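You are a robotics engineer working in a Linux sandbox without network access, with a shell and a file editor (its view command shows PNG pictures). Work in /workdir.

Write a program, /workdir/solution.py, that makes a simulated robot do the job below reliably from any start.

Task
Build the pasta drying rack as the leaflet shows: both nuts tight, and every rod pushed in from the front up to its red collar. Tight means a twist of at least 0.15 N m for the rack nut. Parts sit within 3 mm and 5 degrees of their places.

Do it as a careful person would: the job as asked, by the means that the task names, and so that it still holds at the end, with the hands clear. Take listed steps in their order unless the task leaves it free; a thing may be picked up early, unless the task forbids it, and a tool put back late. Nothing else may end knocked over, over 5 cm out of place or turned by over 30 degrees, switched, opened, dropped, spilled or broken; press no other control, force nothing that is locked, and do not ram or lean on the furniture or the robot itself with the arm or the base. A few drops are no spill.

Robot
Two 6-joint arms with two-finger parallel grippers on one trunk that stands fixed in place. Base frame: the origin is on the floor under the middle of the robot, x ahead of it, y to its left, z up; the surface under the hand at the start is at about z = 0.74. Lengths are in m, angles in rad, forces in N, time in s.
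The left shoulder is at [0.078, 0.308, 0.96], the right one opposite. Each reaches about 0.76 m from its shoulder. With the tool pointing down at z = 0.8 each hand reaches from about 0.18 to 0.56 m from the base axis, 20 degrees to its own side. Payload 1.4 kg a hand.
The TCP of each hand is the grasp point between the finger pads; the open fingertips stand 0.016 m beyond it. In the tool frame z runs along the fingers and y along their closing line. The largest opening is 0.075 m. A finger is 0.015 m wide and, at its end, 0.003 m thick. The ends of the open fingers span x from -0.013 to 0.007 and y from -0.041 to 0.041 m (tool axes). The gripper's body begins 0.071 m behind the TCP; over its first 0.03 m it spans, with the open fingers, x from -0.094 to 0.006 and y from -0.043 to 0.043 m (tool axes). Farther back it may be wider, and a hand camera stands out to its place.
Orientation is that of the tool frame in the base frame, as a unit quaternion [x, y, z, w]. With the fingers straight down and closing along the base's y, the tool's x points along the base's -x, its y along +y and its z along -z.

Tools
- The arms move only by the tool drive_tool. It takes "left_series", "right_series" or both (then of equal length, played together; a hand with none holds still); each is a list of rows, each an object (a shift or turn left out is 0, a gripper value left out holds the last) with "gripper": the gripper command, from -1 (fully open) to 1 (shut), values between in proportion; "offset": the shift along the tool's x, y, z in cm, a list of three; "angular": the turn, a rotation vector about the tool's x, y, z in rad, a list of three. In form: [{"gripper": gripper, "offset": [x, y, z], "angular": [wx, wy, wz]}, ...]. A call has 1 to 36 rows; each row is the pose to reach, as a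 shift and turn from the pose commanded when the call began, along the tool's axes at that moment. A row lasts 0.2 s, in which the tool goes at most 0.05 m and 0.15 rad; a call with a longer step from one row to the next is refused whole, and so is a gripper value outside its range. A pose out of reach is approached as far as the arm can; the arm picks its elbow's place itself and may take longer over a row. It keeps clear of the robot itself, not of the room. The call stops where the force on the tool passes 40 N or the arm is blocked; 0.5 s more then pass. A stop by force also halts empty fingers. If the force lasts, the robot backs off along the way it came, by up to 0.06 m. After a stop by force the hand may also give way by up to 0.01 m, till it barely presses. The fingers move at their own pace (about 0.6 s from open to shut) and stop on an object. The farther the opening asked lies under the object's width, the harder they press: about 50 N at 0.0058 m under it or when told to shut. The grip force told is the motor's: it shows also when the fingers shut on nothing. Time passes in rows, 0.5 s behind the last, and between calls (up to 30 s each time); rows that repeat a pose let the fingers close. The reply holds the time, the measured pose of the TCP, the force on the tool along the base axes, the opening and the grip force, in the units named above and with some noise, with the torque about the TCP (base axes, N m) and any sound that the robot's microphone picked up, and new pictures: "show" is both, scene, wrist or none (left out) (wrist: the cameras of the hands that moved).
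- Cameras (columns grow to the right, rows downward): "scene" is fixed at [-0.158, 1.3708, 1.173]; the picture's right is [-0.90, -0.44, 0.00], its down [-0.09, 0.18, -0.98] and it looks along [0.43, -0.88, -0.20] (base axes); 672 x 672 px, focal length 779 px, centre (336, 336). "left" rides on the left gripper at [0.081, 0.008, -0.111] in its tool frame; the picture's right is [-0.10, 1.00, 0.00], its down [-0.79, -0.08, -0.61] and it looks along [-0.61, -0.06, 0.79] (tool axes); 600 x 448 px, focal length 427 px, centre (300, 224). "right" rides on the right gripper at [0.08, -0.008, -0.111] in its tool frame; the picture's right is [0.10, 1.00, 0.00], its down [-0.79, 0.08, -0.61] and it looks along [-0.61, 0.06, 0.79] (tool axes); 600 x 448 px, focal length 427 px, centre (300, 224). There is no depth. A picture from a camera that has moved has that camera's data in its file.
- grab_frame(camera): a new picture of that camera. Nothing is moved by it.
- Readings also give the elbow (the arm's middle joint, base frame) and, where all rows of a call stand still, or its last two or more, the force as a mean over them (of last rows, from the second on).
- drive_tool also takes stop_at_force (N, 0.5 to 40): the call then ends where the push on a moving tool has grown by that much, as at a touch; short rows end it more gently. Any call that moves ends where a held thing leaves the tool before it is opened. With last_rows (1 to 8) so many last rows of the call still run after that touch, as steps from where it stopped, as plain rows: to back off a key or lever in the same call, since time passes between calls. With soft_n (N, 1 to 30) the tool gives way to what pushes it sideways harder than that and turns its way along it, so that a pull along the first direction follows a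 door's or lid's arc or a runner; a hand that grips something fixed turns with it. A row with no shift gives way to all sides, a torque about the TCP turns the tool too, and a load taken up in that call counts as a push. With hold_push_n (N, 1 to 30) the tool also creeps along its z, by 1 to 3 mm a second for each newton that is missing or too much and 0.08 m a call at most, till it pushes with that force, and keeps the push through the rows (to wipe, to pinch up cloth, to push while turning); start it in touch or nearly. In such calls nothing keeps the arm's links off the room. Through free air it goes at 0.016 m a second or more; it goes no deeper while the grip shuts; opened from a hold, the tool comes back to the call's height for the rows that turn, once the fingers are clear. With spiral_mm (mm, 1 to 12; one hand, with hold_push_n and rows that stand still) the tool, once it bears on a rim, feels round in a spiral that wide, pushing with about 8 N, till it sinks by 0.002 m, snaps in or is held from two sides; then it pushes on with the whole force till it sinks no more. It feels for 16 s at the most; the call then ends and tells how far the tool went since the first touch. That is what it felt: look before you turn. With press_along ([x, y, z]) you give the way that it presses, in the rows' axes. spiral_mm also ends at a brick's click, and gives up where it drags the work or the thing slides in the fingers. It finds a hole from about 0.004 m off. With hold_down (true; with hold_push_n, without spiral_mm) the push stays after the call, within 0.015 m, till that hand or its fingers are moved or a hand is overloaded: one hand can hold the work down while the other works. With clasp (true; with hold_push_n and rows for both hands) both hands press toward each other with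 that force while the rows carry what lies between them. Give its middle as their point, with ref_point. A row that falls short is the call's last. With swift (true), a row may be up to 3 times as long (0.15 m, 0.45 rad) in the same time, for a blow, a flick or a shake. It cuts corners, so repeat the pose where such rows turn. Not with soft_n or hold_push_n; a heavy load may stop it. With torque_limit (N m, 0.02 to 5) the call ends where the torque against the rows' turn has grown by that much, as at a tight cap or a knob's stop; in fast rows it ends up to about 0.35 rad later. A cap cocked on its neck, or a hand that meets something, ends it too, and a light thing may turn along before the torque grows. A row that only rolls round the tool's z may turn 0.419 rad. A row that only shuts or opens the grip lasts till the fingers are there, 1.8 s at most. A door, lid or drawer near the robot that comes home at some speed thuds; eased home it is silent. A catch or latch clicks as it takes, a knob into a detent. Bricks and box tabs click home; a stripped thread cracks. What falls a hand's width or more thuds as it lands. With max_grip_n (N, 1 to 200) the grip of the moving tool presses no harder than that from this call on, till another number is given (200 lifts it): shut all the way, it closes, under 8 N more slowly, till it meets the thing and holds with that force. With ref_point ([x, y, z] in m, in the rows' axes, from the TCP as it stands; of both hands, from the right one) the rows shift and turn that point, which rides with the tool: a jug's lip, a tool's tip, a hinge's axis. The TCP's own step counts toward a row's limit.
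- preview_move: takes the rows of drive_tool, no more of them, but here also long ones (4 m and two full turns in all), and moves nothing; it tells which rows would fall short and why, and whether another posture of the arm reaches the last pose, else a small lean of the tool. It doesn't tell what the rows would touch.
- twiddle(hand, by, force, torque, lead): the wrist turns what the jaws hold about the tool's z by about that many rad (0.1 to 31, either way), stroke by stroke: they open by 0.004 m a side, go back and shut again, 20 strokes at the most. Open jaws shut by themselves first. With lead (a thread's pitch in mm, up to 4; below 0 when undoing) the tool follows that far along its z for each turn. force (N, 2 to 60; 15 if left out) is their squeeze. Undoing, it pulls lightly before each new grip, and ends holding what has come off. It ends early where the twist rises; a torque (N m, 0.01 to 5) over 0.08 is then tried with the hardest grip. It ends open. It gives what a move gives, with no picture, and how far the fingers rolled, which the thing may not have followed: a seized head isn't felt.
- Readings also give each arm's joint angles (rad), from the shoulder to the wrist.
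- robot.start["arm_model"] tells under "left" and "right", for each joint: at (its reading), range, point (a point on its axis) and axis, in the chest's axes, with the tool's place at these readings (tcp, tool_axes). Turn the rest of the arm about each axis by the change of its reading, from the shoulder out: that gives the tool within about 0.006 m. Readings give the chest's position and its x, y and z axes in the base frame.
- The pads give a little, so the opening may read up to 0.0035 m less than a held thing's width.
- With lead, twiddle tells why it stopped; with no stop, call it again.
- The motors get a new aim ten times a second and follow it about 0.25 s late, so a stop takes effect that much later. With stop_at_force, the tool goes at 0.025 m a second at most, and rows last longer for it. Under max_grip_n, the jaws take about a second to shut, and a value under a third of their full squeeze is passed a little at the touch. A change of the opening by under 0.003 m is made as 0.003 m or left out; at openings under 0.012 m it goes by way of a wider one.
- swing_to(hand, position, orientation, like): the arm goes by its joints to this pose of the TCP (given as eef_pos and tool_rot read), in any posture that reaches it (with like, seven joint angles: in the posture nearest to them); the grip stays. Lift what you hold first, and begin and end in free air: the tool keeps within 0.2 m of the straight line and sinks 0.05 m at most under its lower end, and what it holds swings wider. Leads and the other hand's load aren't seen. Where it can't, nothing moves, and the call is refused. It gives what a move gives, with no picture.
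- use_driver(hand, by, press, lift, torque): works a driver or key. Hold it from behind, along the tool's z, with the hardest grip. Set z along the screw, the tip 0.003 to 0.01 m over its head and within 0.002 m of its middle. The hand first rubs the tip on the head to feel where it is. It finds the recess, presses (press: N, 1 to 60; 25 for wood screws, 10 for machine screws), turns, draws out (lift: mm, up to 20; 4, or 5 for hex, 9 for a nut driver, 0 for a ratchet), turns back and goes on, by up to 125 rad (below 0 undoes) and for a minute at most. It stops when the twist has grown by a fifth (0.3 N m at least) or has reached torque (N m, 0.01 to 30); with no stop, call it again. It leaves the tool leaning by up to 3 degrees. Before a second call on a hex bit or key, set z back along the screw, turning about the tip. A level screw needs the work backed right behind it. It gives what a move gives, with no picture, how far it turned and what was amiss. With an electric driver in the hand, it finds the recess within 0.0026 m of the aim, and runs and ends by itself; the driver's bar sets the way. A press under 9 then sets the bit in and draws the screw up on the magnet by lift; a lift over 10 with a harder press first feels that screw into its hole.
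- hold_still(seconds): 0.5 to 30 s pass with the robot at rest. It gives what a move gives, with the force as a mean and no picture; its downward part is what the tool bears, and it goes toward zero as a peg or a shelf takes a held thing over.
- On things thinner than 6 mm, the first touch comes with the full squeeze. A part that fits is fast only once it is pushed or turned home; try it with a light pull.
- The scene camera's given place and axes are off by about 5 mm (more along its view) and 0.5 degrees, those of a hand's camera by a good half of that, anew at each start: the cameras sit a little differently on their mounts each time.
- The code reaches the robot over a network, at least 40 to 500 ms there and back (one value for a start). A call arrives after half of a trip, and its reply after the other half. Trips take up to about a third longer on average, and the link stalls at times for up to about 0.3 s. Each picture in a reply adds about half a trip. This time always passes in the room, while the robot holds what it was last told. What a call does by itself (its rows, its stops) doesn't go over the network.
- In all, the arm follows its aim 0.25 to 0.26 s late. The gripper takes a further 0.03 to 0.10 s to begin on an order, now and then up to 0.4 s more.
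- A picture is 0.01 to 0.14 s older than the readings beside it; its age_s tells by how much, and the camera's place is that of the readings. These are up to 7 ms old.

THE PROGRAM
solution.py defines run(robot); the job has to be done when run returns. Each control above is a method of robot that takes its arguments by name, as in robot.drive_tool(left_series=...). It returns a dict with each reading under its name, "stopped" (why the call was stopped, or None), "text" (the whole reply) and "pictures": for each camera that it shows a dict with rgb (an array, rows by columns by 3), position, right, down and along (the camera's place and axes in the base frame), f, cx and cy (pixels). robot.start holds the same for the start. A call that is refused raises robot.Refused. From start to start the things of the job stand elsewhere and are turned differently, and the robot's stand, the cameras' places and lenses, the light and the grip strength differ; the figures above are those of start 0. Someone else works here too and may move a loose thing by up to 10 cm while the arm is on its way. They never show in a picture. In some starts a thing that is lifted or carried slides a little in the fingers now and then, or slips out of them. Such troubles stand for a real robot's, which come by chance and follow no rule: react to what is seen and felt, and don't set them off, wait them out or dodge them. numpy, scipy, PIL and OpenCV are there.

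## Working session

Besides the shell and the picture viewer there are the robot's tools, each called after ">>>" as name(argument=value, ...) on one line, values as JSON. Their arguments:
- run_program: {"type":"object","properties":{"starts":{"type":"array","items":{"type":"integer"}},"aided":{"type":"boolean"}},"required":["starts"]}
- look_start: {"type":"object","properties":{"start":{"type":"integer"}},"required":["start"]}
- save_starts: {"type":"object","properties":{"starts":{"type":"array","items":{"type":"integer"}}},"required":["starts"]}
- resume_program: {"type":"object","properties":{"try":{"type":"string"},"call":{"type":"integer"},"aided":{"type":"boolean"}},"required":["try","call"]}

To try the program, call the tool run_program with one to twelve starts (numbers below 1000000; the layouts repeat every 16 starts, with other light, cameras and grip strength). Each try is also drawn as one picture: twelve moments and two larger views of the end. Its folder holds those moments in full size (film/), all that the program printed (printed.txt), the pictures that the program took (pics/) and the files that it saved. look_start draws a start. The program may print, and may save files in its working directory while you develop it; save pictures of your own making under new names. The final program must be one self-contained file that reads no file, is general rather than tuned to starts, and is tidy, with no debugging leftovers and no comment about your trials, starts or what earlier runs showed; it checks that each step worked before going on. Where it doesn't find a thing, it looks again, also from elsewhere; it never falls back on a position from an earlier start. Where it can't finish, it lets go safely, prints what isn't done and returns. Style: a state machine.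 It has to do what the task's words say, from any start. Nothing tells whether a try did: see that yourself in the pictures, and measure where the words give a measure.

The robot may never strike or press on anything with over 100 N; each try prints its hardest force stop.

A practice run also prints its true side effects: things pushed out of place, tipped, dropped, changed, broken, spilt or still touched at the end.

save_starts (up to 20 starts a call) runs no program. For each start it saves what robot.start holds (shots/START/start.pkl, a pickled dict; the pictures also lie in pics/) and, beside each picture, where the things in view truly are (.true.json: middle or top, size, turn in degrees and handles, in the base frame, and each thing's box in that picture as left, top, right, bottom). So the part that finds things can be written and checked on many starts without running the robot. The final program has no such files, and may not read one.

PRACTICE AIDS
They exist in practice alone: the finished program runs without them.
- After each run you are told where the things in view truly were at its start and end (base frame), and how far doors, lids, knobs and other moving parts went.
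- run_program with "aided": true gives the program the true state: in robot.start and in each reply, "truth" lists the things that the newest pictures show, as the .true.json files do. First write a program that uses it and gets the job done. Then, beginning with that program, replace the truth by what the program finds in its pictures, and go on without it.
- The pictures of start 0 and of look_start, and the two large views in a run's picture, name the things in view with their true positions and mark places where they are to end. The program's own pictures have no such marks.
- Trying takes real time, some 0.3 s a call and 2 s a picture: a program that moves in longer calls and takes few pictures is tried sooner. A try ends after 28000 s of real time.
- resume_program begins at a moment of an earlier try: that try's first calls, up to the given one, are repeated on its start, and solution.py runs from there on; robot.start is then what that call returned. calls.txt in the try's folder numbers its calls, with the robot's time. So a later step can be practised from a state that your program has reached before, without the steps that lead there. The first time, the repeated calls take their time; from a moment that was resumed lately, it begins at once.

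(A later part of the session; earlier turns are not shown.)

```bash
cd /workdir; cat src/10_base.py src/20_vision.py
```

```text
"""Builds the pasta drying rack: two posts, the beam, two nuts, nine rods.

The arms' readings are off by degrees, so the program keeps one Kalman filter over the errors of the
arms and cameras and the poses of all parts. Every picture updates it by fitting the parts' outlines.
Motions are planned in the filter's frame, in which the table top is level. A state machine (class
Job) takes the leaflet's steps in order and checks each one before it goes on.
"""
import itertools
from collections import namedtuple

import cv2
import numpy as np
from scipy.spatial import ConvexHull
from scipy.spatial.transform import Rotation

SIDES = ("left", "right")
EX, EY, EZ = np.eye(3)
DEG = np.pi / 180

# Sizes of the parts (m).
TABLE = 0.74
BASE_SIZE = np.array([0.43, 0.11, 0.028])
BEAM_SIZE = np.array([0.41, 0.03, 0.024])
REST_SIZE = np.array([0.26, 0.056, 0.026])
HALF_SPAN, SOCKET = 0.186, 0.0193
POST_SIDE, POST_LENGTH = 0.026, 0.19
TENON_SIDE, TENON_LENGTH = 0.0185, 0.018
STUD_RADIUS, STUD_LENGTH = 0.003, 0.036
NUT_RADIUS, NUT_HEIGHT = 0.0138, 0.02
ROD_RADIUS, ROD_HALF, ROD_LEVEL = 0.005, 0.12, TABLE + 0.019
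COLLAR_RADIUS, COLLAR_BACK, COLLAR_FRONT = 0.008, -0.021, -0.015
HOLES = 0.038 * np.arange(-4, 5)
HOLE_WIDTH, BORE_WIDTH, CHAMFER = 0.0106, 0.007, 0.0018
MAX_OPENING = 0.075
MASS = {"post": 0.1, "beam": 0.18, "nut": 0.01, "rod": 0.015}


class Setback(Exception):
    """A step did not work."""


# ---------------------------------------------------------------- geometry

def turn(vector):
    return cv2.Rodrigues(np.array(vector, float).reshape(3, 1))[0]


def rotvec(matrix):
    return Rotation.from_matrix(matrix).as_rotvec()


def pose(position=(0, 0, 0), rotation=None):
    result = np.eye(4)
    result[:3, 3] = position
    if rotation is not None:
        result[:3, :3] = rotation
    return result


def nudge(six):
    return pose(six[:3], turn(six[3:]))


def inverse(frame):
    return pose(-frame[:3, :3].T @ frame[:3, 3], frame[:3, :3].T)


def apply(frame, points):
    return np.asarray(points) @ frame[:3, :3].T + frame[:3, 3]


def shifted(frame, shift):
    return pose(frame[:3, 3] + shift, frame[:3, :3])


def turned(frame, vector, pivot):
    rotation = turn(vector)
    return pose(pivot - rotation @ pivot, rotation) @ frame


def difference(goal, frame):
    """Shift and rotation vector, in world axes, that take frame to goal."""
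    return np.r_[goal[:3, 3] - frame[:3, 3], rotvec(goal[:3, :3] @ frame[:3, :3].T)]


def cross(a, b):
    a, b = np.asarray(a), np.asarray(b)
    return a[..., [1, 2, 0]] * b[..., [2, 0, 1]] - a[..., [2, 0, 1]] * b[..., [1, 2, 0]]


def adjoint(frame):
    """Maps a small motion in the frame's own axes to a twist about the world's origin."""
    result = np.zeros((6, 6))
    result[:3, :3] = result[3:, 3:] = frame[:3, :3]
    result[:3, 3:] = cross(frame[:3, 3], frame[:3, :3].T).T
    return result


def norm(vector):
    return float(np.linalg.norm(vector))


def unit(vector):
    return np.asarray(vector) / (np.linalg.norm(vector, axis=-1, keepdims=True) + 1e-12)


def heading(vector):
    return float(np.arctan2(vector[1], vector[0]))


def wrap(angle, period=2 * np.pi):
    return (angle + period / 2) % period - period / 2


def ramp(value, zero, one):
    return np.clip((value - zero) / (one - zero), 0, 1)


def flat(x, y, z, yaw):
    return pose((x, y, z), turn(yaw * EZ))


def hand_axes(yaw, pitch, roll=0.0):
    """Fingers down and closing along y, then leant forward by pitch and swung round by yaw."""
    return turn(yaw * EZ) @ turn(-pitch * EY) @ np.diag([-1.0, 1, -1]) @ turn(roll * EZ)


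def corners(low, high):
    return np.array(list(itertools.product(*zip(low, high))), float)


def prism(start, end, radius):
    axis = unit(np.subtract(end, start))
    side = unit(cross(axis, np.eye(3)[np.argmin(np.abs(axis))]))
    angles = np.arange(8)[:, None] * np.pi / 4
    ring = radius * (np.cos(angles) * side + np.sin(angles) * cross(axis, side))
    return np.vstack([ring + start, ring + end])


# ---------------------------------------------------------------- pictures and outlines

def likeness(colours, kind):
    """How well white-balanced colours fit a material, from 0 to 1."""
    red, green, blue = (colours[..., i] + 3 for i in range(3))
    warm, yellow = np.log(red / green), np.log(green / blue)
    if kind == "wood":
        return ramp(yellow, 0.15, 0.3) * ramp(warm, 0.05, 0.12) * ramp(warm - yellow, 0.15, 0.0)
    if kind == "brown":
        return (ramp(warm, 0.05, 0.18) * ramp(warm - yellow, -0.12, 0.0) * ramp(red, 190, 150)
                * ramp(warm - yellow, 0.8, 0.6))
    if kind == "red":
        return ramp(warm, 0.5, 0.75) * ramp(warm - yellow, 0.35, 0.55)
    if kind == "green":
        return ramp(warm, -0.15, -0.35) * ramp(yellow, -0.05, 0.05)
    return ramp(np.abs(warm), 0.2, 0.1) * ramp(np.abs(yellow), 0.25, 0.15) * ramp(green, 115, 85)


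def camera_pose(data):
    axes = Rotation.from_matrix(np.array([data["right"], data["down"], data["along"]]).T)
    return pose(data["position"], axes.as_matrix())


class Picture:
    def __init__(self, camera, data):
        self.camera = camera
        self.focal = data["f"]
        self.centre = np.array([data["cx"], data["cy"]]) - 0.5
        self.told = self.frame = camera_pose(data)
        image = np.asarray(data["rgb"], np.float32)
        pixels = image[::4, ::4].reshape(-1, 3)
        top = pixels.max(1)
        grey = pixels[(pixels.min(1) > 0.8 * top) & (top > 90) & (top < 250)]
        cast = np.median(grey / grey.mean(1, keepdims=True), 0) if len(grey) > 300 else 1
        self.image = (image / cast).astype(np.float32)
        self.depth = np.zeros(image.shape[:2], np.float32)

    def project(self, points):
        """Pixels of points that are given in the camera's axes."""
        return self.centre + self.focal * points[..., :2] / np.maximum(points[..., 2:], 1e-3)

    def sample(self, pixels, layer):
        return cv2.remap(layer, pixels.astype(np.float32), None, cv2.INTER_LINEAR)

    def is_free(self, pixels, depths):
        """Whether what lies at these pixels and depths is in the picture and not behind the robot."""
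        column, row = (np.clip(pixels[..., i].round().astype(int), 0, self.depth.shape[1 - i] - 1) for i in range(2))
        return (self.depth[row, column] > depths) & (depths > 0.03)

    def mask_out(self, hulls):
        """Notes for each pixel how near the robot comes in it."""
        self.depth[:] = 0
        self.depth[2:-2, 2:-2] = 10
        for points in hulls:
            points = apply(inverse(self.frame), points)
            front, back = points[points[:, 2] > 0.02], points[points[:, 2] <= 0.02]
            if len(front):
                share = (front[:, None, 2:] - 0.02) / (front[:, None, 2:] - back[:, 2:])
                cut = (front[:, None] + share * (back - front[:, None])).reshape(-1, 3)
                outline = cv2.convexHull(self.project(np.vstack([front, cut])).round().astype(np.int32))
                covered = cv2.fillConvexPoly(np.zeros(self.depth.shape, np.uint8), outline, 1) > 0
                self.depth[covered] = np.minimum(self.depth[covered], points[:, 2].min())
        self.depth = cv2.erode(self.depth, np.ones((7, 7), np.uint8))

    def find_edges(self, pixels, depths, normals, shape, reach):
        """Offsets and scores of the best edges of a material along each normal."""
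        along = np.arange(-reach - 4, reach + 4.01, 0.5)
        line = pixels[:, None] + along[:, None] * normals[:, None]
        tangents = normals[:, None, ::-1] * [1, -1]
        colours = sum(self.sample(line + k * tangents, self.image) for k in (-1.5, 0, 1.5)) / 3
        colours = cv2.GaussianBlur(colours, (5, 1), 1.0)
        slope = np.linalg.norm(colours[:, 9:-7] - colours[:, 7:-9], axis=2)
        alike = likeness(colours, shape.kind)
        score = ramp(slope / (colours[:, 8:-8].mean(2) + 20), 0.02, 0.2) ** 0.5
        score *= (alike[:, 1:-15] + alike[:, 3:-13]) / 2
        if shape.outer:
            score *= 1 - 0.45 * (alike[:, 15:-1] + alike[:, 13:-3])
        else:
            score *= colours[:, 4:-12].mean(2) > colours[:, 12:-4].mean(2)
        peak = np.zeros(slope.shape, bool)
        peak[:, 1:-1] = (slope[:, 1:-1] >= slope[:, :-2]) & (slope[:, 1:-1] > slope[:, 2:])
        peak &= slope >= 0.6 * cv2.dilate(slope, np.ones((1, 11), np.uint8))
        peak &= self.is_free(line[:, 8:-8], depths[:, None])
        fine = np.zeros_like(slope)
        bend = np.minimum(slope[:, :-2] - 2 * slope[:, 1:-1] + slope[:, 2:], -1e-6)
        fine[:, 1:-1] = 0.25 * (slope[:, :-2] - slope[:, 2:]) / bend
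        best = np.argsort(-score * peak, 1)[:, :4]
        return (np.take_along_axis(along[8:-8] + fine * peak, best, 1),
                np.take_along_axis(score * peak, best, 1))


class Shape:
    """A piece of a part. outline(eye) gives edge points, their directions and outward directions."""
    outer = True
    half = None

    def __init__(self, kind, frame):
        self.kind, self.frame = kind, frame

    def hides(self, eye, points):
        rays = points - eye + 1e-12
        near, far = (-self.half - eye) / rays, (self.half - eye) / rays
        enter, leave = np.minimum(near, far).max(1), np.maximum(near, far).min(1)
        return (enter < leave) & (leave > 0) & (enter < 1 - 0.002 / np.linalg.norm(rays, axis=1))

    def distance(self, points):
        excess = np.abs(points) - self.half
        return np.linalg.norm(np.maximum(excess, 0), axis=1) + np.minimum(excess.max(1), 0)

    def cloud(self):
        ticks = [np.linspace(-h, h, int(2 * h / 0.012) + 2) for h in self.half]
        points = np.array(list(itertools.product(*ticks)))
        return points[(np.abs(np.abs(points) - self.half) < 1e-9).sum(1) >= 2]


class Box(Shape):
    def __init__(self, kind, size, centre=(0, 0, 0), bevel=0.0015, spacing=0.007):
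        super().__init__(kind, pose(centre))
        self.half, self.bevel, self.spacing = np.array(size) / 2, bevel, spacing

    def outline(self, eye):
        pieces = []
        for k, a, b in itertools.product(range(3), (-1, 1), (-1, 1)):
            i, j = (k + 1) % 3, (k + 2) % 3
            if (a * eye[i] > self.half[i]) == (b * eye[j] > self.half[j]):
                continue
            along, out = np.eye(3)[k], a * np.eye(3)[i] + b * np.eye(3)[j]
            middle = out * (self.half - self.bevel)
            normal = unit(cross(along, middle - eye))
            normal *= np.sign(normal @ out)
            count = max(4, int(2 * self.half[k] / self.spacing))
            steps = np.linspace(-1, 1, count)[:, None] * (self.half[k] - 0.003)
            pieces.append((middle + self.bevel * normal + steps * along,
                           np.tile(along, (count, 1)), np.tile(normal, (count, 1))))
        return pieces


class Cylinder(Shape):
    def __init__(self, kind, radius, low, high, axes=None, ends=True):
        super().__init__(kind, pose(rotation=axes) @ pose((0, 0, (low + high) / 2)))
        self.radius, self.ends = radius, ends
        self.half = np.array([0.9 * radius, 0.9 * radius, (high - low) / 2])

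    def outline(self, eye):
        toward, half = heading(eye), self.half[2]
        wide = np.arccos(min(1, self.radius / (np.hypot(*eye[:2]) + 1e-9)))
        count = max(3, int(half / 0.0035))
        heights = np.linspace(-1, 1, count)[:, None] * (half - min(0.003, half / 2))
        pieces = []
        for angle in (toward - wide, toward + wide):
            out = np.tile([np.cos(angle), np.sin(angle), 0], (count, 1))
            pieces.append((out * self.radius + heights * EZ, np.tile(EZ, (count, 1)), out))
        for end in (-1, 1) if self.ends else ():
            facing = end * eye[2] > half
            angles = toward + (np.linspace(wide + 0.4, 2 * np.pi - wide - 0.4, 9) if facing
                               else np.linspace(-wide, wide, 7) * 0.7)
            out = np.stack([np.cos(angles), np.sin(angles), 0 * angles], 1)
            pieces.append((out * self.radius + end * half * EZ, cross(EZ, out), out + end * EZ))
        return pieces


class Opening(Shape):
    """The rims of a row of holes, square or round, along x in a face whose normal is the frame's z."""
    outer = False

    def __init__(self, kind, width, frame, places, square=False):
        super().__init__(kind, frame)
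        angles = np.repeat(np.arange(4), 5) * np.pi / 2 if square else np.arange(8) * np.pi / 4
        self.out = np.stack([np.cos(angles), np.sin(angles), 0 * angles], 1)
        self.rim = self.out * width / 2
        if square:
            self.rim += np.tile(np.linspace(-0.32, 0.32, 5), 4)[:, None] * width * cross(EZ, self.out)
        self.middles, self.width = np.outer(places, EX), width
        self.steepest = 0.3 if square else 0.62

    def outline(self, eye):
        return [(middle + self.rim, cross(EZ, self.out), -self.out) for middle in self.middles
                if unit(eye - middle)[2] > self.steepest and norm(eye - middle) < 45 * self.width]


def shapes_of(kind):
    """Base, beam, rest and rod have their origin in the middle and their length along x; a post has it
    at its shoulder and a nut at its foot, with z up."""
    lengthwise = turn(np.pi / 2 * EY)
    if kind == "base":
        return [Box("brown", BASE_SIZE, bevel=0.001),
                Opening("brown", SOCKET, pose(BASE_SIZE[2] / 2 * EZ), (-HALF_SPAN, HALF_SPAN), square=True)]
    if kind == "beam":
        shapes = [Box("wood", BEAM_SIZE)]
        for quarter in range(4):
            places, width, depth = (HOLES, HOLE_WIDTH, BEAM_SIZE[1]) if quarter % 2 else (
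                (-HALF_SPAN, HALF_SPAN), BORE_WIDTH, BEAM_SIZE[2])
            face = pose(rotation=turn(quarter * np.pi / 2 * EX)) @ pose((depth / 2 - CHAMFER) * EZ)
            shapes.append(Opening("wood", width, face, places))
        return shapes
    if kind == "rest":
        return [Box("dark", REST_SIZE)]
    if kind == "post":
        return [Box("wood", (POST_SIDE, POST_SIDE, POST_LENGTH), (0, 0, POST_LENGTH / 2), 0.002, 0.005),
                Box("wood", (TENON_SIDE, TENON_SIDE, TENON_LENGTH), (0, 0, -TENON_LENGTH / 2), 0.0015, 0.003),
                Cylinder(None, STUD_RADIUS, POST_LENGTH, POST_LENGTH + STUD_LENGTH)]
    if kind == "nut":
        return [Cylinder("green", NUT_RADIUS, 0.006, NUT_HEIGHT)]
    return [Cylinder("wood", ROD_RADIUS, -ROD_HALF, ROD_HALF, lengthwise),
            Cylinder("red", COLLAR_RADIUS, COLLAR_BACK, COLLAR_FRONT, lengthwise)]




ROBOT_STAND = [Box(None, (0.26, 0.9, 0.08), (0.035, 0, 0.82)), Box(None, (0.09, 0.09, 0.8), (-0.05, 0, 1.25))]
STAND_CLOUD = np.vstack([apply(solid.frame, solid.cloud()) for solid in ROBOT_STAND])
```

```bash
cd /workdir; cat src/30_arm.py
```

```text
# ---------------------------------------------------------------- arms

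class Hull:
    def __init__(self, points):
        hull = ConvexHull(points)
        self.points = np.array(points, float)[hull.vertices]
        self.planes = np.unique(hull.equations.round(5), axis=0)
        self.centre = self.points.mean(0)
        pairs = {tuple(sorted(pair)) for face in hull.simplices for pair in itertools.combinations(face, 2)}
        skin = np.vstack([np.linspace(points[a], points[b], int(norm(points[a] - points[b]) / 0.025) + 2)
                          for a, b in pairs])
        self.skin = skin[np.unique((skin / 0.02).round(), axis=0, return_index=True)[1]]
        self.radius = np.linalg.norm(self.points - self.centre, axis=1).max()

    def distance(self, points):
        near = points[((points - self.centre) ** 2).sum(1) < (self.radius + 0.04) ** 2]
        return (near @ self.planes[:, :3].T + self.planes[:, 3]).max(1).min() if len(near) else 0.04


def finger_hulls(sign):
    def section(z, front, thick):
        return corners((front, 0, z), (0.007, sign * thick, z))
    return [Hull(np.vstack([section(0.016, -0.013, 0.003), section(-0.012, -0.03, 0.009)])),
            Hull(np.vstack([section(-0.012, -0.03, 0.009), section(-0.055, -0.094, 0.027)])),
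            Hull(corners((-0.094, -sign * 0.045, -0.072), (0.007, sign * 0.026, -0.058)))]


class Arm:
    """Kinematics, error model and motion of one arm.

    The errors are: shift (3) and tilt (2) of the mount, joint offsets (6), sag of joints 2 to 5 (4),
    play of joint 1 (1), slop that changes as the joints move (6), and the camera's seat (6)."""
    ERROR_MEAN = np.r_[0.005, 0, 0, 0, -0.018, np.zeros(6), 0.0006, 0.0006, 0.006, 0.01, 0.0025, np.zeros(12)]
    ERROR_SPREAD = np.r_[0.01, 0.005, 0.005, 0.008, 0.012, 0.015, 0.02, 0.02, 0.04, 0.04, 0.03,
                         0.0004, 0.0004, 0.002, 0.004, 0.0007,
                         0.001, 0.0008, 0.0008, 0.0015, 0.0015, 0.0015, [0.003] * 3, [0.006] * 3]
    SLOP = slice(16, 22)
    FRICTION = np.array([0.005, 0.009, 0.009, 0.007, 0.0055, 0.0065])
    BACKLASH = np.array([0, 0.006, 0, 0.002, 0.0013, 0])
    STIFFNESS = np.array([80, 80, 80, 10, 10, 10])
    FINGERS = {sign: finger_hulls(sign) for sign in (-1, 1)}

    def __init__(self, robot, side, errors):
        self.robot, self.side, self.errors, self.partner = robot, side, errors, None
        self.sign = 1 if side == "left" else -1
        start = robot.start
        model = start["arm_model"][side]
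        chest = pose(start["chest position"], np.array(start["chest axes"]).T)
        self.live = [i for i, axis in enumerate(model["axis"]) if any(axis)]
        self.rest, self.limits = np.array(model["at"])[self.live], np.array(model["range"])[self.live]
        self.points = apply(chest, model["point"])[self.live]
        self.axes = unit(np.array(model["axis"])[self.live] @ chest[:3, :3].T)
        self.tool_rest = chest @ pose(model["tcp"], Rotation.from_matrix(np.array(model["tool_axes"]).T).as_matrix())
        self.seat = inverse(self.tool_rest) @ camera_pose(start["pictures"][side])
        self.wrist = self.points[4] + self.axes[4] * ((self.points[5] - self.points[4]) @ self.axes[4])
        point, out = self.points, unit(self.points[4] - self.tool_rest[:3, 3]) @ self.axes[4]
        forearm = point[3] - point[2]
        outward = cross(self.axes[2], unit(forearm))
        knuckle = point[2] + 0.06 * forearm + 0.058 * outward * np.sign(outward @ (point[2] - point[1]))
        self.link_hulls = [(1, Hull(prism(point[1], point[2], 0.045))),
                           (2, Hull(np.vstack([prism(knuckle, point[3], 0.037), prism(point[2], knuckle, 0.042)]))),
                           (3, Hull(prism(point[3], point[4], 0.04))),
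                           (3, Hull(prism(point[4], point[4] + 0.055 * np.sign(out) * self.axes[4], 0.036)))]
        self.hand_hulls = [Hull(corners((-0.094, -0.045, -0.101), (0.007, 0.045, -0.071))),
                           Hull(prism((-0.044, 0, -0.1), (-0.044, 0, -0.205), 0.036))]
        self.camera_hull = Hull(np.vstack([apply(self.seat, corners((-0.016, -0.016, -0.03), (0.016, 0.016, 0))),
                                           prism((-0.02, 0, -0.115), (-0.02, 0, -0.13), 0.008)]))
        self.joints = self.command = self.rest.copy()
        self.play, self.load, self.travel = 0.0, 0.0, np.zeros(6)
        self.grip, self.engaged = None, False
        self.read(start)

    def chain(self, joints):
        """Motions of the links from the rest posture, with the joints' points and axes."""
        links, frame = np.empty((6, 4, 4)), np.eye(4)
        for i in range(6):
            frame = links[i] = frame @ turned(np.eye(4), self.axes[i] * (joints[i] - self.rest[i]), self.points[i])
        rotations = links[:, :3, :3]
        return (links, np.einsum("nij,nj->ni", rotations, self.points) + links[:, :3, 3],
                np.einsum("nij,nj->ni", rotations, self.axes))

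    def nominal(self, joints):
        links, points, axes = self.chain(joints)
        return links[5] @ self.tool_rest, points, axes

    def weight_torques(self, joints):
        tool, points, axes = self.nominal(joints)
        places = np.array([points[1], (points[1] + points[2]) / 2, (points[2] + points[3]) / 2, points[4], points[5],
                           apply(tool, (-0.04, 0, -0.085)), tool[:3, 3]])
        weights = 9.81 * np.array([0, 1.3, 1.0, 0.45, 0.4, 0.7, self.load])
        beyond = np.cumsum(weights[::-1])[::-1][:6, None]
        moments = np.cumsum((places * weights[:, None])[::-1], 0)[::-1][:6] - beyond * points
        return (cross(moments, -EZ) * axes).sum(1)

    def true_chain(self, joints, play=None):
        errors = self.errors
        torques = self.weight_torques(joints)
        angles = joints + errors[5:11] + errors[self.SLOP] + self.BACKLASH * np.tanh(torques / 0.03)
        angles[1:5] += errors[11:15] * torques[1:5]
        angles[0] -= errors[15] * (self.play if play is None else play)
        mount = shifted(turned(np.eye(4), np.r_[errors[3:5], 0], self.points[0]), errors[:3])
        links, points, axes = self.chain(angles)
        return mount @ links, apply(mount, points), axes @ mount[:3, :3].T

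    def true(self, joints, play=None):
        links, points, axes = self.true_chain(joints, play)
        return links[5] @ self.tool_rest, points, axes

    def tool(self):
        return self.true(self.joints)[0]

    def camera_seat(self):
        return self.seat @ nudge(self.errors[22:])

    def sensitivity(self):
        """The tool's twist for a change in each error."""
        _, points, axes = self.true(self.joints)
        screws = np.hstack([cross(points, axes), axes]).T
        return np.hstack([adjoint(pose(self.points[0]))[:, :5], screws,
                          (screws * self.weight_torques(self.joints))[:, 1:5], -self.play * screws[:, :1], screws,
                          np.zeros((6, 6))])

    def jacobian(self, joints, point=None):
        tool, points, axes = self.true(joints)
        return np.hstack([cross(axes, (tool[:3, 3] if point is None else point) - points), axes]).T

    def give(self, joints, force, point=None):
        """How far the commands have to lead the joints for the tool to exert a force."""
        return self.jacobian(joints, point)[:3].T @ force / self.STIFFNESS

    def guess(self, goal):
        """The posture of the faultless arm for a tool pose, in closed form; None if it is far out of reach."""
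        def angle(axis, old, new):
            return np.arctan2(axis @ cross(old, new), old @ new - (axis @ old) * (axis @ new))

        points, axes, normal = self.points, self.axes, self.axes[1]
        motion = goal @ inverse(self.tool_rest)
        swing = angle(axes[0], self.wrist - points[0], apply(motion, self.wrist) - points[0])
        motion = turned(motion, -swing * axes[0], points[0])
        roller = motion[:3, :3] @ axes[5]
        pitch = angle(normal, cross(normal, axes[5]), cross(normal, roller))
        pitched = turn(pitch * normal)
        span = apply(motion, self.wrist) - pitched @ (self.wrist - points[3]) - points[1]
        upper, lower, span = (way - normal * (way @ normal) for way in (points[2] - points[1], points[3] - points[2], span))
        cosine = (span @ span - upper @ upper - lower @ lower) / (2 * norm(upper) * norm(lower))
        if abs(cosine) > 1.03:
            return None
        bent = angle(normal, upper, lower)
        elbow = np.sign(bent) * np.arccos(np.clip(cosine, -0.99, 0.99)) - bent
        shoulder = angle(normal, upper + turn(elbow * normal) @ lower, span)
        yaw = angle(axes[4], axes[5], pitched.T @ roller)
        roll = angle(axes[5], axes[4], (pitched @ turn(yaw * axes[4])).T @ motion[:3, :3] @ axes[4])
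        changes = np.array([swing, shoulder, elbow, pitch - shoulder - elbow, yaw, roll])
        changes[1:4] *= np.sign(axes[1:4] @ normal)
        middle = self.limits.mean(1)
        joints = middle + wrap(self.rest + changes - middle)
        return joints if (np.abs(joints - middle) < self.limits[:, 1] - middle + 0.08).all() else None

    def solve(self, goal, seed=None, model=None, margin=0.04):
        """Joint readings at which the tool is at goal, or None."""
        model = model or (lambda joints: self.true(joints, 0))
        seed = self.guess(goal) if seed is None else seed
        if seed is None:
            return None
        joints, scale = np.array(seed, float), np.array([1, 1, 1, 0.25, 0.25, 0.25])
        last = np.inf
        for count in range(30):
            tool, points, axes = model(joints)
            miss = difference(goal, tool) * scale
            if norm(miss) < 3e-5:
                return joints
            if count > 7 and norm(miss) > 0.9 * last:
                break
            last = norm(miss)
            slopes = np.hstack([cross(axes, tool[:3, 3] - points), axes]) * scale
            step = np.linalg.solve(slopes @ slopes.T + (1e-6 + 0.02 * last ** 2) * np.eye(6), slopes @ miss)
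            joints = np.clip(joints + step / max(1, np.abs(step).max() / 0.5),
                             self.limits[:, 0] + margin, self.limits[:, 1] - margin)
        return None

    def line(self, goals, seed=None, step=0.02):
        """Joints along straight pieces through the goals, from seed on; None if one is out of reach."""
        path = [self.joints if seed is None else seed]
        frame = self.true(path[0], 0)[0]
        for goal in goals:
            change = difference(goal, frame)
            count = max(1, int(np.ceil(max(norm(change[:3]) / step, norm(change[3:]) / (5 * step)))))
            for share in np.arange(1, count + 1) / count:
                joints = self.solve(pose(frame[:3, 3] + share * change[:3], turn(share * change[3:]) @ frame[:3, :3]),
                                    path[-1], margin=0.015)
                if joints is None or np.abs(joints - path[-1]).max() > 0.5:
                    return None
                path.append(joints)
            frame = goal
        return path[1:]

    def hulls(self, joints=None, opening=None):
        """(frame, hull) of the fingers, the hand, the links and, last, the camera."""
        links = self.true_chain(self.joints if joints is None else joints)[0]
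        tool = links[5] @ self.tool_rest
        opening = self.opening if opening is None else opening
        return ([(tool @ pose(sign * opening / 2 * EY), hull) for sign in (-1, 1) for hull in self.FINGERS[sign]]
                + [(tool, hull) for hull in self.hand_hulls] + [(links[i], hull) for i, hull in self.link_hulls]
                + [(tool, self.camera_hull)])

    def read(self, reply):
        joints = np.array(reply[self.side + "_joint angles"])[self.live]
        tool, points, axes = self.nominal(joints)
        joints += np.linalg.pinv(cross(axes, tool[:3, 3] - points).T) @ (reply[self.side + "_eef_pos"] - tool[:3, 3])
        self.note(joints)
        self.opening = reply[self.side + "_grip_width"]
        self.force = np.array(reply[self.side + "_ft_force"])
        self.torque = np.array(reply[self.side + "_ft_torque"])

    def note(self, joints):
        self.play = float(np.clip(self.play + (joints[0] - self.joints[0]) / 0.003, -1, 1))
        self.travel += np.maximum(np.abs(joints - self.joints) - 0.0005, 0)
        self.joints = joints

    def drive(self, path, opening=None, pace=1.0, lead=True, **options):
        """Follows a joint path at an eased pace, leading each joint by its friction. Returns the last reply."""
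        path = np.vstack([self.joints, path])
        tools = [self.nominal(joints)[0] for joints in path]
        rows = [max(norm(change[:3]) / 0.03, norm(change[3:]) / 0.1, np.abs(b - a).max() / 0.11) + 1e-9
                for change, a, b in zip(map(difference, tools[1:], tools), path[1:], path)]
        marks = np.r_[0, np.cumsum(rows)] / pace
        count = int(np.ceil(marks[-1] + (1.2 if marks[-1] > 0.5 else 0)))
        speeds = np.minimum(1, np.minimum(np.arange(1, count + 1), np.arange(count, 0, -1)) * 0.45)
        times = np.cumsum(speeds) / speeds.sum() * marks[-1]
        aims = np.stack([np.interp(times, marks, column) for column in path.T], 1)
        weight = 9.81 * self.load * EZ
        ahead, commands = self.command - self.joints - self.give(self.joints, weight), []
        for before, aim in zip(np.vstack([self.joints, aims]), aims):
            share = np.clip(np.abs(aim - before) / 0.002, 0, 1)
            ahead = (1 - share) * ahead + share * np.sign(aim - before) * self.FRICTION * lead
            commands.append(aim + ahead + self.give(aim, weight))
        for aim in aims[:-1]:
            self.note(aim)
        return self.send(commands + commands[-1:], opening, **options)

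    def send(self, commands, opening=None, **options):
        """Sends joint commands as rows of drive_tool."""
        for first in range(0, len(commands), 36):
            origin = inverse(self.nominal(self.command)[0])
            rows = []
            for joints in commands[first:first + 36]:
                step = origin @ self.nominal(joints)[0]
                rows.append({"offset": (100 * step[:3, 3]).tolist(), "angular": rotvec(step[:3, :3]).tolist()})
                if opening is not None:
                    rows[-1]["gripper"] = float(np.clip(1 - 2 * opening / MAX_OPENING, -1, 1))
            reply = self.robot.drive_tool(**{self.side + "_series": rows}, **options)
            self.command = np.array(joints)
            self.read(reply)
            self.partner.read(reply)
            if reply["stopped"]:
                self.command = self.joints.copy()
                break
        return reply

    def lean(self, joints, force, point=None, rows=3):
        """Aims at a posture while exerting a force at a point."""
        way = np.clip((joints - self.joints) / 0.004, -1, 1)
        command = (joints + 0.7 * way * self.FRICTION + self.give(joints, force, point)
                   + self.give(joints, 9.81 * self.load * EZ))
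        rows = max(rows, int(np.abs(command - self.command).max() / 0.06) + 1)
        return self.send(list(np.linspace(self.command, command, rows + 1)[1:]))

    def set_fingers(self, opening, force=200):
        self.send([self.command] * 3, opening, max_grip_n=force)
        return self.opening

    def settle(self, goal, point=None, close=0.0008, square=0.012, tries=6):
        """Creeps up on a goal against the joints' friction; point is where the miss is measured."""
        point = goal[:3, 3] if point is None else point
        lever = apply(inverse(goal), point)
        sag = self.give(self.joints, 9.81 * self.load * EZ)
        for count in range(tries + 1):
            tool = self.tool()
            miss = np.r_[point - apply(tool, lever), difference(goal, tool)[3:]]
            if (norm(miss[:3]) < close and norm(miss[3:]) < square) or count == tries:
                return norm(miss[:3])
            step = np.linalg.lstsq(self.jacobian(self.joints, point), miss, rcond=0.01)[0]
            way, ahead = np.sign(step), self.command - self.joints - sag
            ahead = np.where(ahead * way > 0.5 * self.FRICTION, ahead, 0.6 * way * self.FRICTION)
            self.send([np.where(np.abs(step) > 0.0005, self.joints + step + ahead + sag, self.command)] * 2)
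```

```bash
cd /workdir; cat src/40_world.py src/50_space.py
```

```text
# ---------------------------------------------------------------- the filter

class Part:
    """frame is relative to parent: None (the world), an arm's tool or another part."""

    def __init__(self, kind, block):
        self.kind, self.block, self.shapes = kind, block, shapes_of(kind)
        self.solids = [shape for shape in self.shapes if shape.half is not None]
        self.cloud = np.vstack([apply(shape.frame, shape.cloud()) for shape in self.solids])
        self.parent = self.frame = None
        self.expected = self.matched = 0
        self.placed = False

    def share(self):
        """How much of the outline that the last picture should have shown was found."""
        return self.matched / (self.expected + 4)


class World:
    """One Kalman filter over the errors of arms and cameras and the poses of the parts."""
    COUNTS = {"base": 1, "beam": 1, "rest": 1, "post": 2, "nut": 2, "rod": len(HOLES)}

    def __init__(self, robot):
        self.robot = robot
        size = len(Arm.ERROR_MEAN)
        self.blocks = {"left": slice(0, size), "right": slice(size, 2 * size), "scene": slice(2 * size, 2 * size + 6)}
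        kinds = [kind for kind, count in self.COUNTS.items() for _ in range(count)]
        self.parts = [Part(kind, slice(2 * size + 6 * i, 2 * size + 6 * i + 6)) for i, kind in enumerate(kinds, 1)]
        self.state = np.r_[Arm.ERROR_MEAN, Arm.ERROR_MEAN, np.zeros(6 + 6 * len(kinds))]
        self.cover = np.diag(np.r_[Arm.ERROR_SPREAD, Arm.ERROR_SPREAD, 0.006, 0.006, 0.012, [0.01] * 3,
                                   np.full(6 * len(kinds), 0.01)] ** 2)
        self.arms = {side: Arm(robot, side, self.state[self.blocks[side]]) for side in SIDES}
        for side, other in (SIDES, SIDES[::-1]):
            self.arms[side].partner = self.arms[other]

    def all(self, kind):
        return [part for part in self.parts if part.kind == kind]

    def known(self):
        return [part for part in self.parts if part.frame is not None]

    def where(self, thing):
        if thing is None:
            return np.eye(4)
        if isinstance(thing, Arm):
            return thing.tool()
        return self.where(thing.parent) @ thing.frame @ nudge(self.state[thing.block])

    def sensitivity(self, thing):
        """The thing's twist for a change in each entry of the state."""
        if isinstance(thing, Part):
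            result = self.sensitivity(thing.parent)
            result[:, thing.block] = adjoint(self.where(thing))
            return result
        result = np.zeros((6, len(self.state)))
        if thing is not None:
            result[:, self.blocks[thing.side]] = thing.sensitivity()
        return result

    def doubt(self, thing, other, point):
        """Standard deviations (world axes) of the place and turn of thing, at a point, against other."""
        slopes = adjoint(pose(-np.asarray(point))) @ (self.sensitivity(thing) - self.sensitivity(other))
        return np.sqrt(np.diag(slopes @ self.cover @ slopes.T))

    def put(self, part, frame, spread, parent=None):
        """Starts a part afresh at a world pose, with standard deviations along and about the world's axes."""
        part.parent, part.frame = parent, inverse(self.where(parent)) @ frame
        self.cover[part.block] = self.cover[:, part.block] = 0
        self.loosen(part, np.maximum(spread, 2e-5))

    def loosen(self, part, spread):
        axes = np.kron(np.eye(2), self.where(part)[:3, :3].T) * spread
        self.cover[part.block, part.block] += axes @ axes.T

    def relabel(self, part, symmetry):
        """Describes the part by another of its symmetric poses."""
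        axes = np.kron(np.eye(2), symmetry[:3, :3].T)
        part.frame = part.frame @ symmetry
        self.cover[part.block] = axes @ self.cover[part.block]
        self.cover[:, part.block] = self.cover[:, part.block] @ axes.T

    def forget(self, part):
        for child in self.known():
            if child.parent is part:
                self.forget(child)
        part.parent = part.frame = None

    def age(self):
        """Slop is forgotten as the joints move."""
        for side, arm in self.arms.items():
            index = np.arange(len(self.state))[self.blocks[side]][Arm.SLOP]
            keep = np.exp(-arm.travel / 0.15)
            self.state[index] *= keep
            self.cover[index] *= keep[:, None]
            self.cover[:, index] *= keep
            self.cover[index, index] += (1 - keep ** 2) * Arm.ERROR_SPREAD[Arm.SLOP] ** 2
            arm.travel[:] = 0

    def locate(self, picture):
        """Sets the picture's camera pose from the state and returns its sensitivity."""
        arm, block = self.arms.get(picture.camera), self.blocks[picture.camera]
        picture.frame = arm.tool() @ arm.camera_seat() if arm else picture.told @ nudge(self.state[block])
        result = self.sensitivity(arm)
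        result[:, block.stop - 6:block.stop] = adjoint(picture.frame)
        return result

    def grab(self, camera):
        picture = Picture(camera, self.robot.grab_frame(camera=camera)["pictures"][camera])
        arm = self.arms.get(camera)
        if arm:
            joints = arm.solve(picture.told @ inverse(arm.seat), arm.joints, arm.nominal, margin=-0.1)
            arm.note(arm.joints if joints is None else joints)
        self.age()
        self.locate(picture)
        self.mask(picture)
        return picture

    def mask(self, picture):
        hulls = [apply(solid.frame, corners(-solid.half, solid.half)) for solid in ROBOT_STAND]
        for side, arm in self.arms.items():
            pieces = arm.hulls()
            hulls += [apply(frame, hull.points) for frame, hull in (pieces[:7] if side == picture.camera else pieces)]
        picture.mask_out(hulls)

    def look(self, camera):
        picture = self.grab(camera)
        self.update(picture)
        return picture

    def edge_points(self, picture, part, frames):
        """For each of the part's shapes: pixels, depths, normals and twist slopes of its visible outline."""
        eye, to_camera = picture.frame[:3, 3], inverse(picture.frame)
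        for shape in part.shapes:
            frame = frames[part] @ shape.frame
            pieces = shape.outline(apply(inverse(frame), eye)) if shape.kind else []
            if not pieces:
                continue
            points, along, out = (np.vstack(column) for column in zip(*pieces))
            points, along, out = apply(frame, points), along @ frame[:3, :3].T, out @ frame[:3, :3].T
            seen = apply(to_camera, points)
            keep = picture.is_free(picture.project(seen), seen[:, 2])
            for other, other_frame in frames.items():
                for solid in other.solids if keep.any() and self.may_hide(other_frame, other, eye, points) else ():
                    if solid is not shape and (shape.outer or other is not part):
                        local = inverse(other_frame @ solid.frame)
                        keep &= ~solid.hides(apply(local, eye), apply(local, points))
            if keep.any():
                points, seen = points[keep], seen[keep]
                plane = cross(points - eye, along[keep])
                plane *= np.sign((plane * out[keep]).sum(1))[:, None]
                size = np.linalg.norm((plane @ picture.frame[:3, :2]), axis=1, keepdims=True) + 1e-12
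                slope = plane / size * picture.focal / seen[:, 2:]
                yield (picture.project(seen), seen[:, 2], plane @ picture.frame[:3, :2] / size, shape,
                       np.hstack([slope, cross(points, slope)]))

    @staticmethod
    def may_hide(frame, part, eye, points):
        rays = unit(points - eye)
        way = frame[:3, 3] - eye
        return (way @ way - (rays @ way) ** 2).min() < (part.cloud ** 2).sum(1).max() * 1.1

    def fit(self, pictures, parts, cover, live):
        """Moves the state so that the outlines fit the pictures, narrowing the search as it firms up.

        A live picture is one just taken, whose camera moves with the state. Returns the new covariance."""
        prior, weight = self.state.copy(), np.linalg.inv(cover)
        reaches, system, finished = {}, weight, False
        while not finished:
            cameras = [self.locate(picture) if live else 0 for picture in pictures]
            frames = {part: self.where(part) for part in self.known()}
            found = []
            for part, (picture, camera) in itertools.product(parts, zip(pictures, cameras)):
                edges = list(self.edge_points(picture, part, frames))
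                if not edges:
                    continue
                relative = self.sensitivity(part) - camera
                slopes = np.vstack([edge[4] for edge in edges])
                blur = np.sqrt(((slopes @ (relative @ cover @ relative.T)) * slopes).sum(1))
                reach = reaches.setdefault((part, picture), float(np.clip(3 * np.percentile(blur, 90), 4, 60)))
                offsets, scores = (np.vstack(column) for column in zip(*(
                    picture.find_edges(*edge[:4], int(np.ceil(reach))) for edge in edges)))
                found.append((part, reach, relative, slopes, offsets, scores))
            finished = all(entry[1] <= 3 for entry in found)
            step = np.zeros(len(prior))
            for share in np.geomspace(0.6, 0.22, 5):
                system, pull = weight.copy(), weight @ (prior - self.state)
                for part in parts:
                    part.expected = part.matched = 0
                for part, reach, relative, slopes, offsets, scores in found:
                    width, rows = max(0.8, share * reach), np.arange(len(slopes))
                    misses = offsets - (slopes @ (relative @ step))[:, None]
                    trust = scores / (1 + (misses / width) ** 2) ** 2
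                    best = trust.argmax(1)
                    part.expected += len(rows)
                    part.matched += int(((scores > 0.2) & (np.abs(misses) < 1.5)).any(1).sum())
                    weighted = slopes.T * trust[rows, best] / max(1.0, width) ** 2 / (1 + len(rows) / 60)
                    system += relative.T @ (weighted @ slopes) @ relative
                    pull += relative.T @ (weighted @ offsets[rows, best])
                step = np.linalg.solve(system, pull)
            self.state += step
            reaches = {key: max(3, 0.6 * reach) for key, reach in reaches.items()}
        cover = np.linalg.inv(system)
        return (cover + cover.T) / 2

    def update(self, picture):
        """Takes in a new picture. If it fits badly, a much less certain arm is tried as well."""
        parts, prior, results = self.known(), self.state.copy(), []
        for slack in (0, 0.012):
            self.state[:], cover = prior, self.cover.copy()
            if picture.camera in self.arms:
                index = np.arange(len(prior))[self.blocks[picture.camera]][Arm.SLOP]
                cover[index, index] += slack ** 2
            cover = self.fit([picture], parts, cover, True)
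            counts = np.array([(part.matched, part.expected) for part in parts]).reshape(-1, 2)
            results.append((counts[:, 0].sum() * (0.9 if slack else 1), self.state.copy(), cover, counts))
            if counts[:, 0].sum() >= 0.75 * counts[:, 1].sum() or picture.camera not in self.arms:
                break
        _, self.state[:], self.cover, counts = max(results, key=lambda result: result[0])
        for part, count in zip(parts, counts):
            part.matched, part.expected = count
        self.absorb()
        self.locate(picture)

    def recover(self, picture, part):
        """Seeks a part that fits badly farther off, and moves it there if it then fits well."""
        frame, cover, counts = part.frame, self.cover.copy(), (part.matched, part.expected)
        before, held = part.share(), isinstance(part.parent, Arm)
        for size in (0.003, 0.008):
            spread = size * np.array([1, 1, 1, 15, 15, 15] if held else [1, 1, 0, 0, 0, 10])
            self.put(part, self.where(part), spread, part.parent)
            self.cover = self.fit([picture], [part], self.cover, False)
            self.absorb()
            if part.share() > max(0.5, before + 0.2) and part.matched > counts[0]:
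                dbg('recovered', part.kind, mm((inverse(frame) @ part.frame)[:3, 3]), dg(rotvec((inverse(frame) @ part.frame)[:3, :3])), before, part.share())
                self.loosen(part, np.minimum(spread, [0.001] * 3 + [0.01] * 3))
                return
            part.frame, self.cover, (part.matched, part.expected) = frame, cover.copy(), counts

    def absorb(self):
        for part in self.known():
            part.frame = part.frame @ nudge(self.state[part.block])
            self.state[part.block] = 0

    def trial(self, part, frame, spread, pictures):
        """Puts a part at a guessed pose and fits it alone. Returns the share of its outline that is found."""
        self.put(part, frame, spread)
        self.fit(pictures, [part], self.cover, False)
        self.absorb()
        return part.share()
# ---------------------------------------------------------------- free space

class Space:
    """What an arm, with whatever it carries, has to keep clear of."""

    def __init__(self, world, arm, ignore=(), carried=None, opening=None, partner_at=None):
        self.arm, self.opening = arm, opening
        if carried is None:
            carried = [(part, part.frame) for part in world.known() if part.parent is arm]
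        self.carried = carried
        self.locals = np.array([inverse(solid.frame) for solid in ROBOT_STAND])
        self.halves = np.array([solid.half for solid in ROBOT_STAND])
        self.cloud = STAND_CLOUD
        self.partner_hulls = arm.partner.hulls(partner_at)
        self.partner_cloud = np.vstack([apply(frame, hull.skin) for frame, hull in self.partner_hulls])
        for part in world.known():
            if part not in ignore and part not in dict(carried):
                moves = part.parent is arm.partner and partner_at is not None
                self.add(part, self.partner_hulls[-1][0] @ part.frame if moves else world.where(part))

    def add(self, part, frame):
        self.locals = np.vstack([self.locals, [inverse(frame @ solid.frame) for solid in part.solids]])
        self.halves = np.vstack([self.halves, [solid.half for solid in part.solids]])
        self.cloud = np.vstack([self.cloud, apply(frame, part.cloud)])

    def gap_of(self, points):
        local = points @ self.locals[:, :3, :3].transpose(0, 2, 1) + self.locals[:, None, :3, 3]
        return min((np.abs(local) - self.halves[:, None]).max(2).min(), points[:, 2].min() - TABLE)

    def in_sight(self, eye, target):
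        ray = np.linspace(eye, target + 0.035 * unit(eye - target), 40)
        return self.gap_of(ray) > 0.004 and all(hull.distance(apply(inverse(frame), ray)) > 0.008
                                                for frame, hull in self.partner_hulls)

    def partner_gap(self, postures):
        return min(hull.distance(apply(inverse(frame), self.partner_cloud))
                   for joints in postures for frame, hull in self.arm.hulls(joints, self.opening))

    def gap(self, joints):
        """The least distance between the arm or its load and anything else."""
        hulls = self.arm.hulls(joints, self.opening)
        gaps = [self.gap_of(np.vstack([apply(frame, hull.points) for frame, hull in hulls[:8] + hulls[9:]]))]
        for frame, hull in hulls:
            local = inverse(frame)
            gaps += [hull.distance(apply(local, self.cloud)), hull.distance(apply(local, self.partner_cloud)) - 0.01]
        gaps.append(hulls[8][1].distance(apply(inverse(hulls[8][0]) @ hulls[-1][0], hulls[-1][1].points)))
        for part, grip in self.carried:
            frame = hulls[-1][0] @ grip
            points = apply(frame, part.cloud)
            gaps.append(self.gap_of(points))
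            gaps += [hull.distance(apply(inverse(link), points)) for link, hull in hulls[8:10]]
            for solid in part.solids:
                local = inverse(frame @ solid.frame)
                gaps += [solid.distance(apply(local, self.cloud)).min(),
                         solid.distance(apply(local, self.partner_cloud)).min() - 0.01]
        return min(gaps)

    def straight(self, start, end, margin):
        count = int(np.abs(end - start).max() / 0.04) + 2
        path = np.linspace(start, end, count)
        order = sorted(range(1, count), key=lambda i: -(i & -i))
        return list(path[1:]) if all(self.gap(path[i]) > margin for i in order) else None

    def route(self, end, margin=0.015):
        """A joint path from the arm's place to end, by way of other postures if need be, or None."""
        arm, start = self.arm, self.arm.joints
        margin = min(margin, 0.8 * self.gap(start) - 0.001, 0.8 * self.gap(end) - 0.001)
        path = self.straight(start, end, margin)
        if path or self.gap(end) < -0.003:
            return path if self.gap(end) >= -0.003 else None
        random = np.random.default_rng(0)
        trees = [[(start, [])], [(end, [])]]
        for count in range(600):
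            grown, other = trees[count % 2], trees[1 - count % 2]
            joints, way = grown[random.integers(len(grown)) if count > 40 else 0]
            shift = random.normal(0, 0.04, 3) + [-0.03, 0, 0.04]
            step = np.linalg.lstsq(arm.jacobian(joints), np.r_[shift, random.normal(0, 0.1, 3)], rcond=0.05)[0]
            via = np.clip(joints + step * min(1, 0.6 / np.abs(step).max()), *(arm.limits + [0.04, -0.04]).T)
            leg = self.gap(via) > margin and self.straight(joints, via, margin)
            if not leg:
                continue
            grown.append((via, way + leg))
            goal, back = min(other, key=lambda node: norm(node[0] - via) + 0.02 * len(node[1]))
            bridge = self.straight(via, goal, margin)
            if bridge:
                path = [grown[0][0]] + way + leg + bridge[:-1] + back[::-1] + [other[0][0]]
                return (path if count % 2 == 0 else path[::-1])[1:]
        return None


# ---------------------------------------------------------------- finding things

class Map:
    """What several pictures agree on, seen from above."""
    CELL, LOW, SHAPE = 0.0025, np.array([0.12, -0.7]), (280, 600)

    def __init__(self, pictures):
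        self.pictures = pictures
        self.cells = np.moveaxis(np.indices(self.SHAPE), 0, -1) * self.CELL + self.LOW
        self.layers = {}

    def evidence(self, kind, height):
        """From -1 (no picture shows the material there) to nearly 1 (many do)."""
        if (kind, height) not in self.layers:
            points = np.dstack([self.cells, np.full(self.SHAPE, height)])
            total, count = -0.3, 0.3
            for picture in self.pictures:
                seen = apply(inverse(picture.frame), points)
                pixels = picture.project(seen)
                share = picture.is_free(pixels, seen[..., 2]) * (0.6 if picture.camera == "scene" else 1)
                total = total + share * (2 * picture.sample(pixels, likeness(picture.image, kind)) - 1)
                count = count + share
            self.layers[kind, height] = (total / count).astype(np.float32)
        return self.layers[kind, height]

    def views(self, places):
        """How many of the hands' pictures show these places on the table."""
        count = np.zeros(len(places))
        for picture, corner in itertools.product(self.pictures, corners((-0.04, -0.04, TABLE), (0.04, 0.04, TABLE))):
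            seen = apply(inverse(picture.frame), np.c_[places, np.zeros(len(places))] + corner)
            count += picture.is_free(picture.project(seen), seen[:, 2]) * (seen[:, 2] < 0.55) / 8
        return count

    def read(self, layer, places):
        cells = ((places - self.LOW) / self.CELL)[..., ::-1].astype(np.float32)
        return cv2.remap(layer, cells.reshape(len(cells), -1, 2), None, cv2.INTER_LINEAR).reshape(places.shape[:-1])

    def spots(self, layer, radius, least):
        """The middles of small patches, best first."""
        smooth = cv2.GaussianBlur(layer, (0, 0), radius / self.CELL / 2)
        peaks = (smooth >= cv2.dilate(smooth, np.ones((11, 11), np.uint8))) & (smooth > least)
        return self.cells[peaks][np.argsort(-smooth[peaks])][:20]

    def bar(self, layer, length, width, places=None, ahead=0.0):
        """Score, place and yaw of the best fitting rectangle; its middle lies ahead of the place."""
        if places is None:
            places = self.cells[::2, ::2][cv2.blur(layer, (3, 3))[::2, ::2] > 0]
        if not len(places):
            return -1.0, None, None
        along = np.linspace(-0.47, 0.47, 16) * length
        inside = [(x, y * width) for x in along for y in (-0.35, 0, 0.35)]
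        around = [(x, y * (width / 2 + 0.011)) for x in along for y in (-1, 1)]
        around += [(x * (length / 2 + out), y * width) for x in (-1, 1) for out in (0.008, 0.018) for y in (-0.3, 0.3)]
        offsets, best = np.array(inside + around) + [ahead, 0], (-1.0, None, None)
        for yaw in np.arange(0, 360 if ahead else 180, 2) * DEG:
            values = self.read(layer, places[:30000, None] + offsets @ turn(yaw * EZ)[:2, :2].T)
            scores = values[:, :len(inside)].mean(1) - values[:, len(inside):].mean(1)
            if scores.max() > best[0]:
                best = float(scores.max()), places[scores.argmax()], yaw
        return best
```

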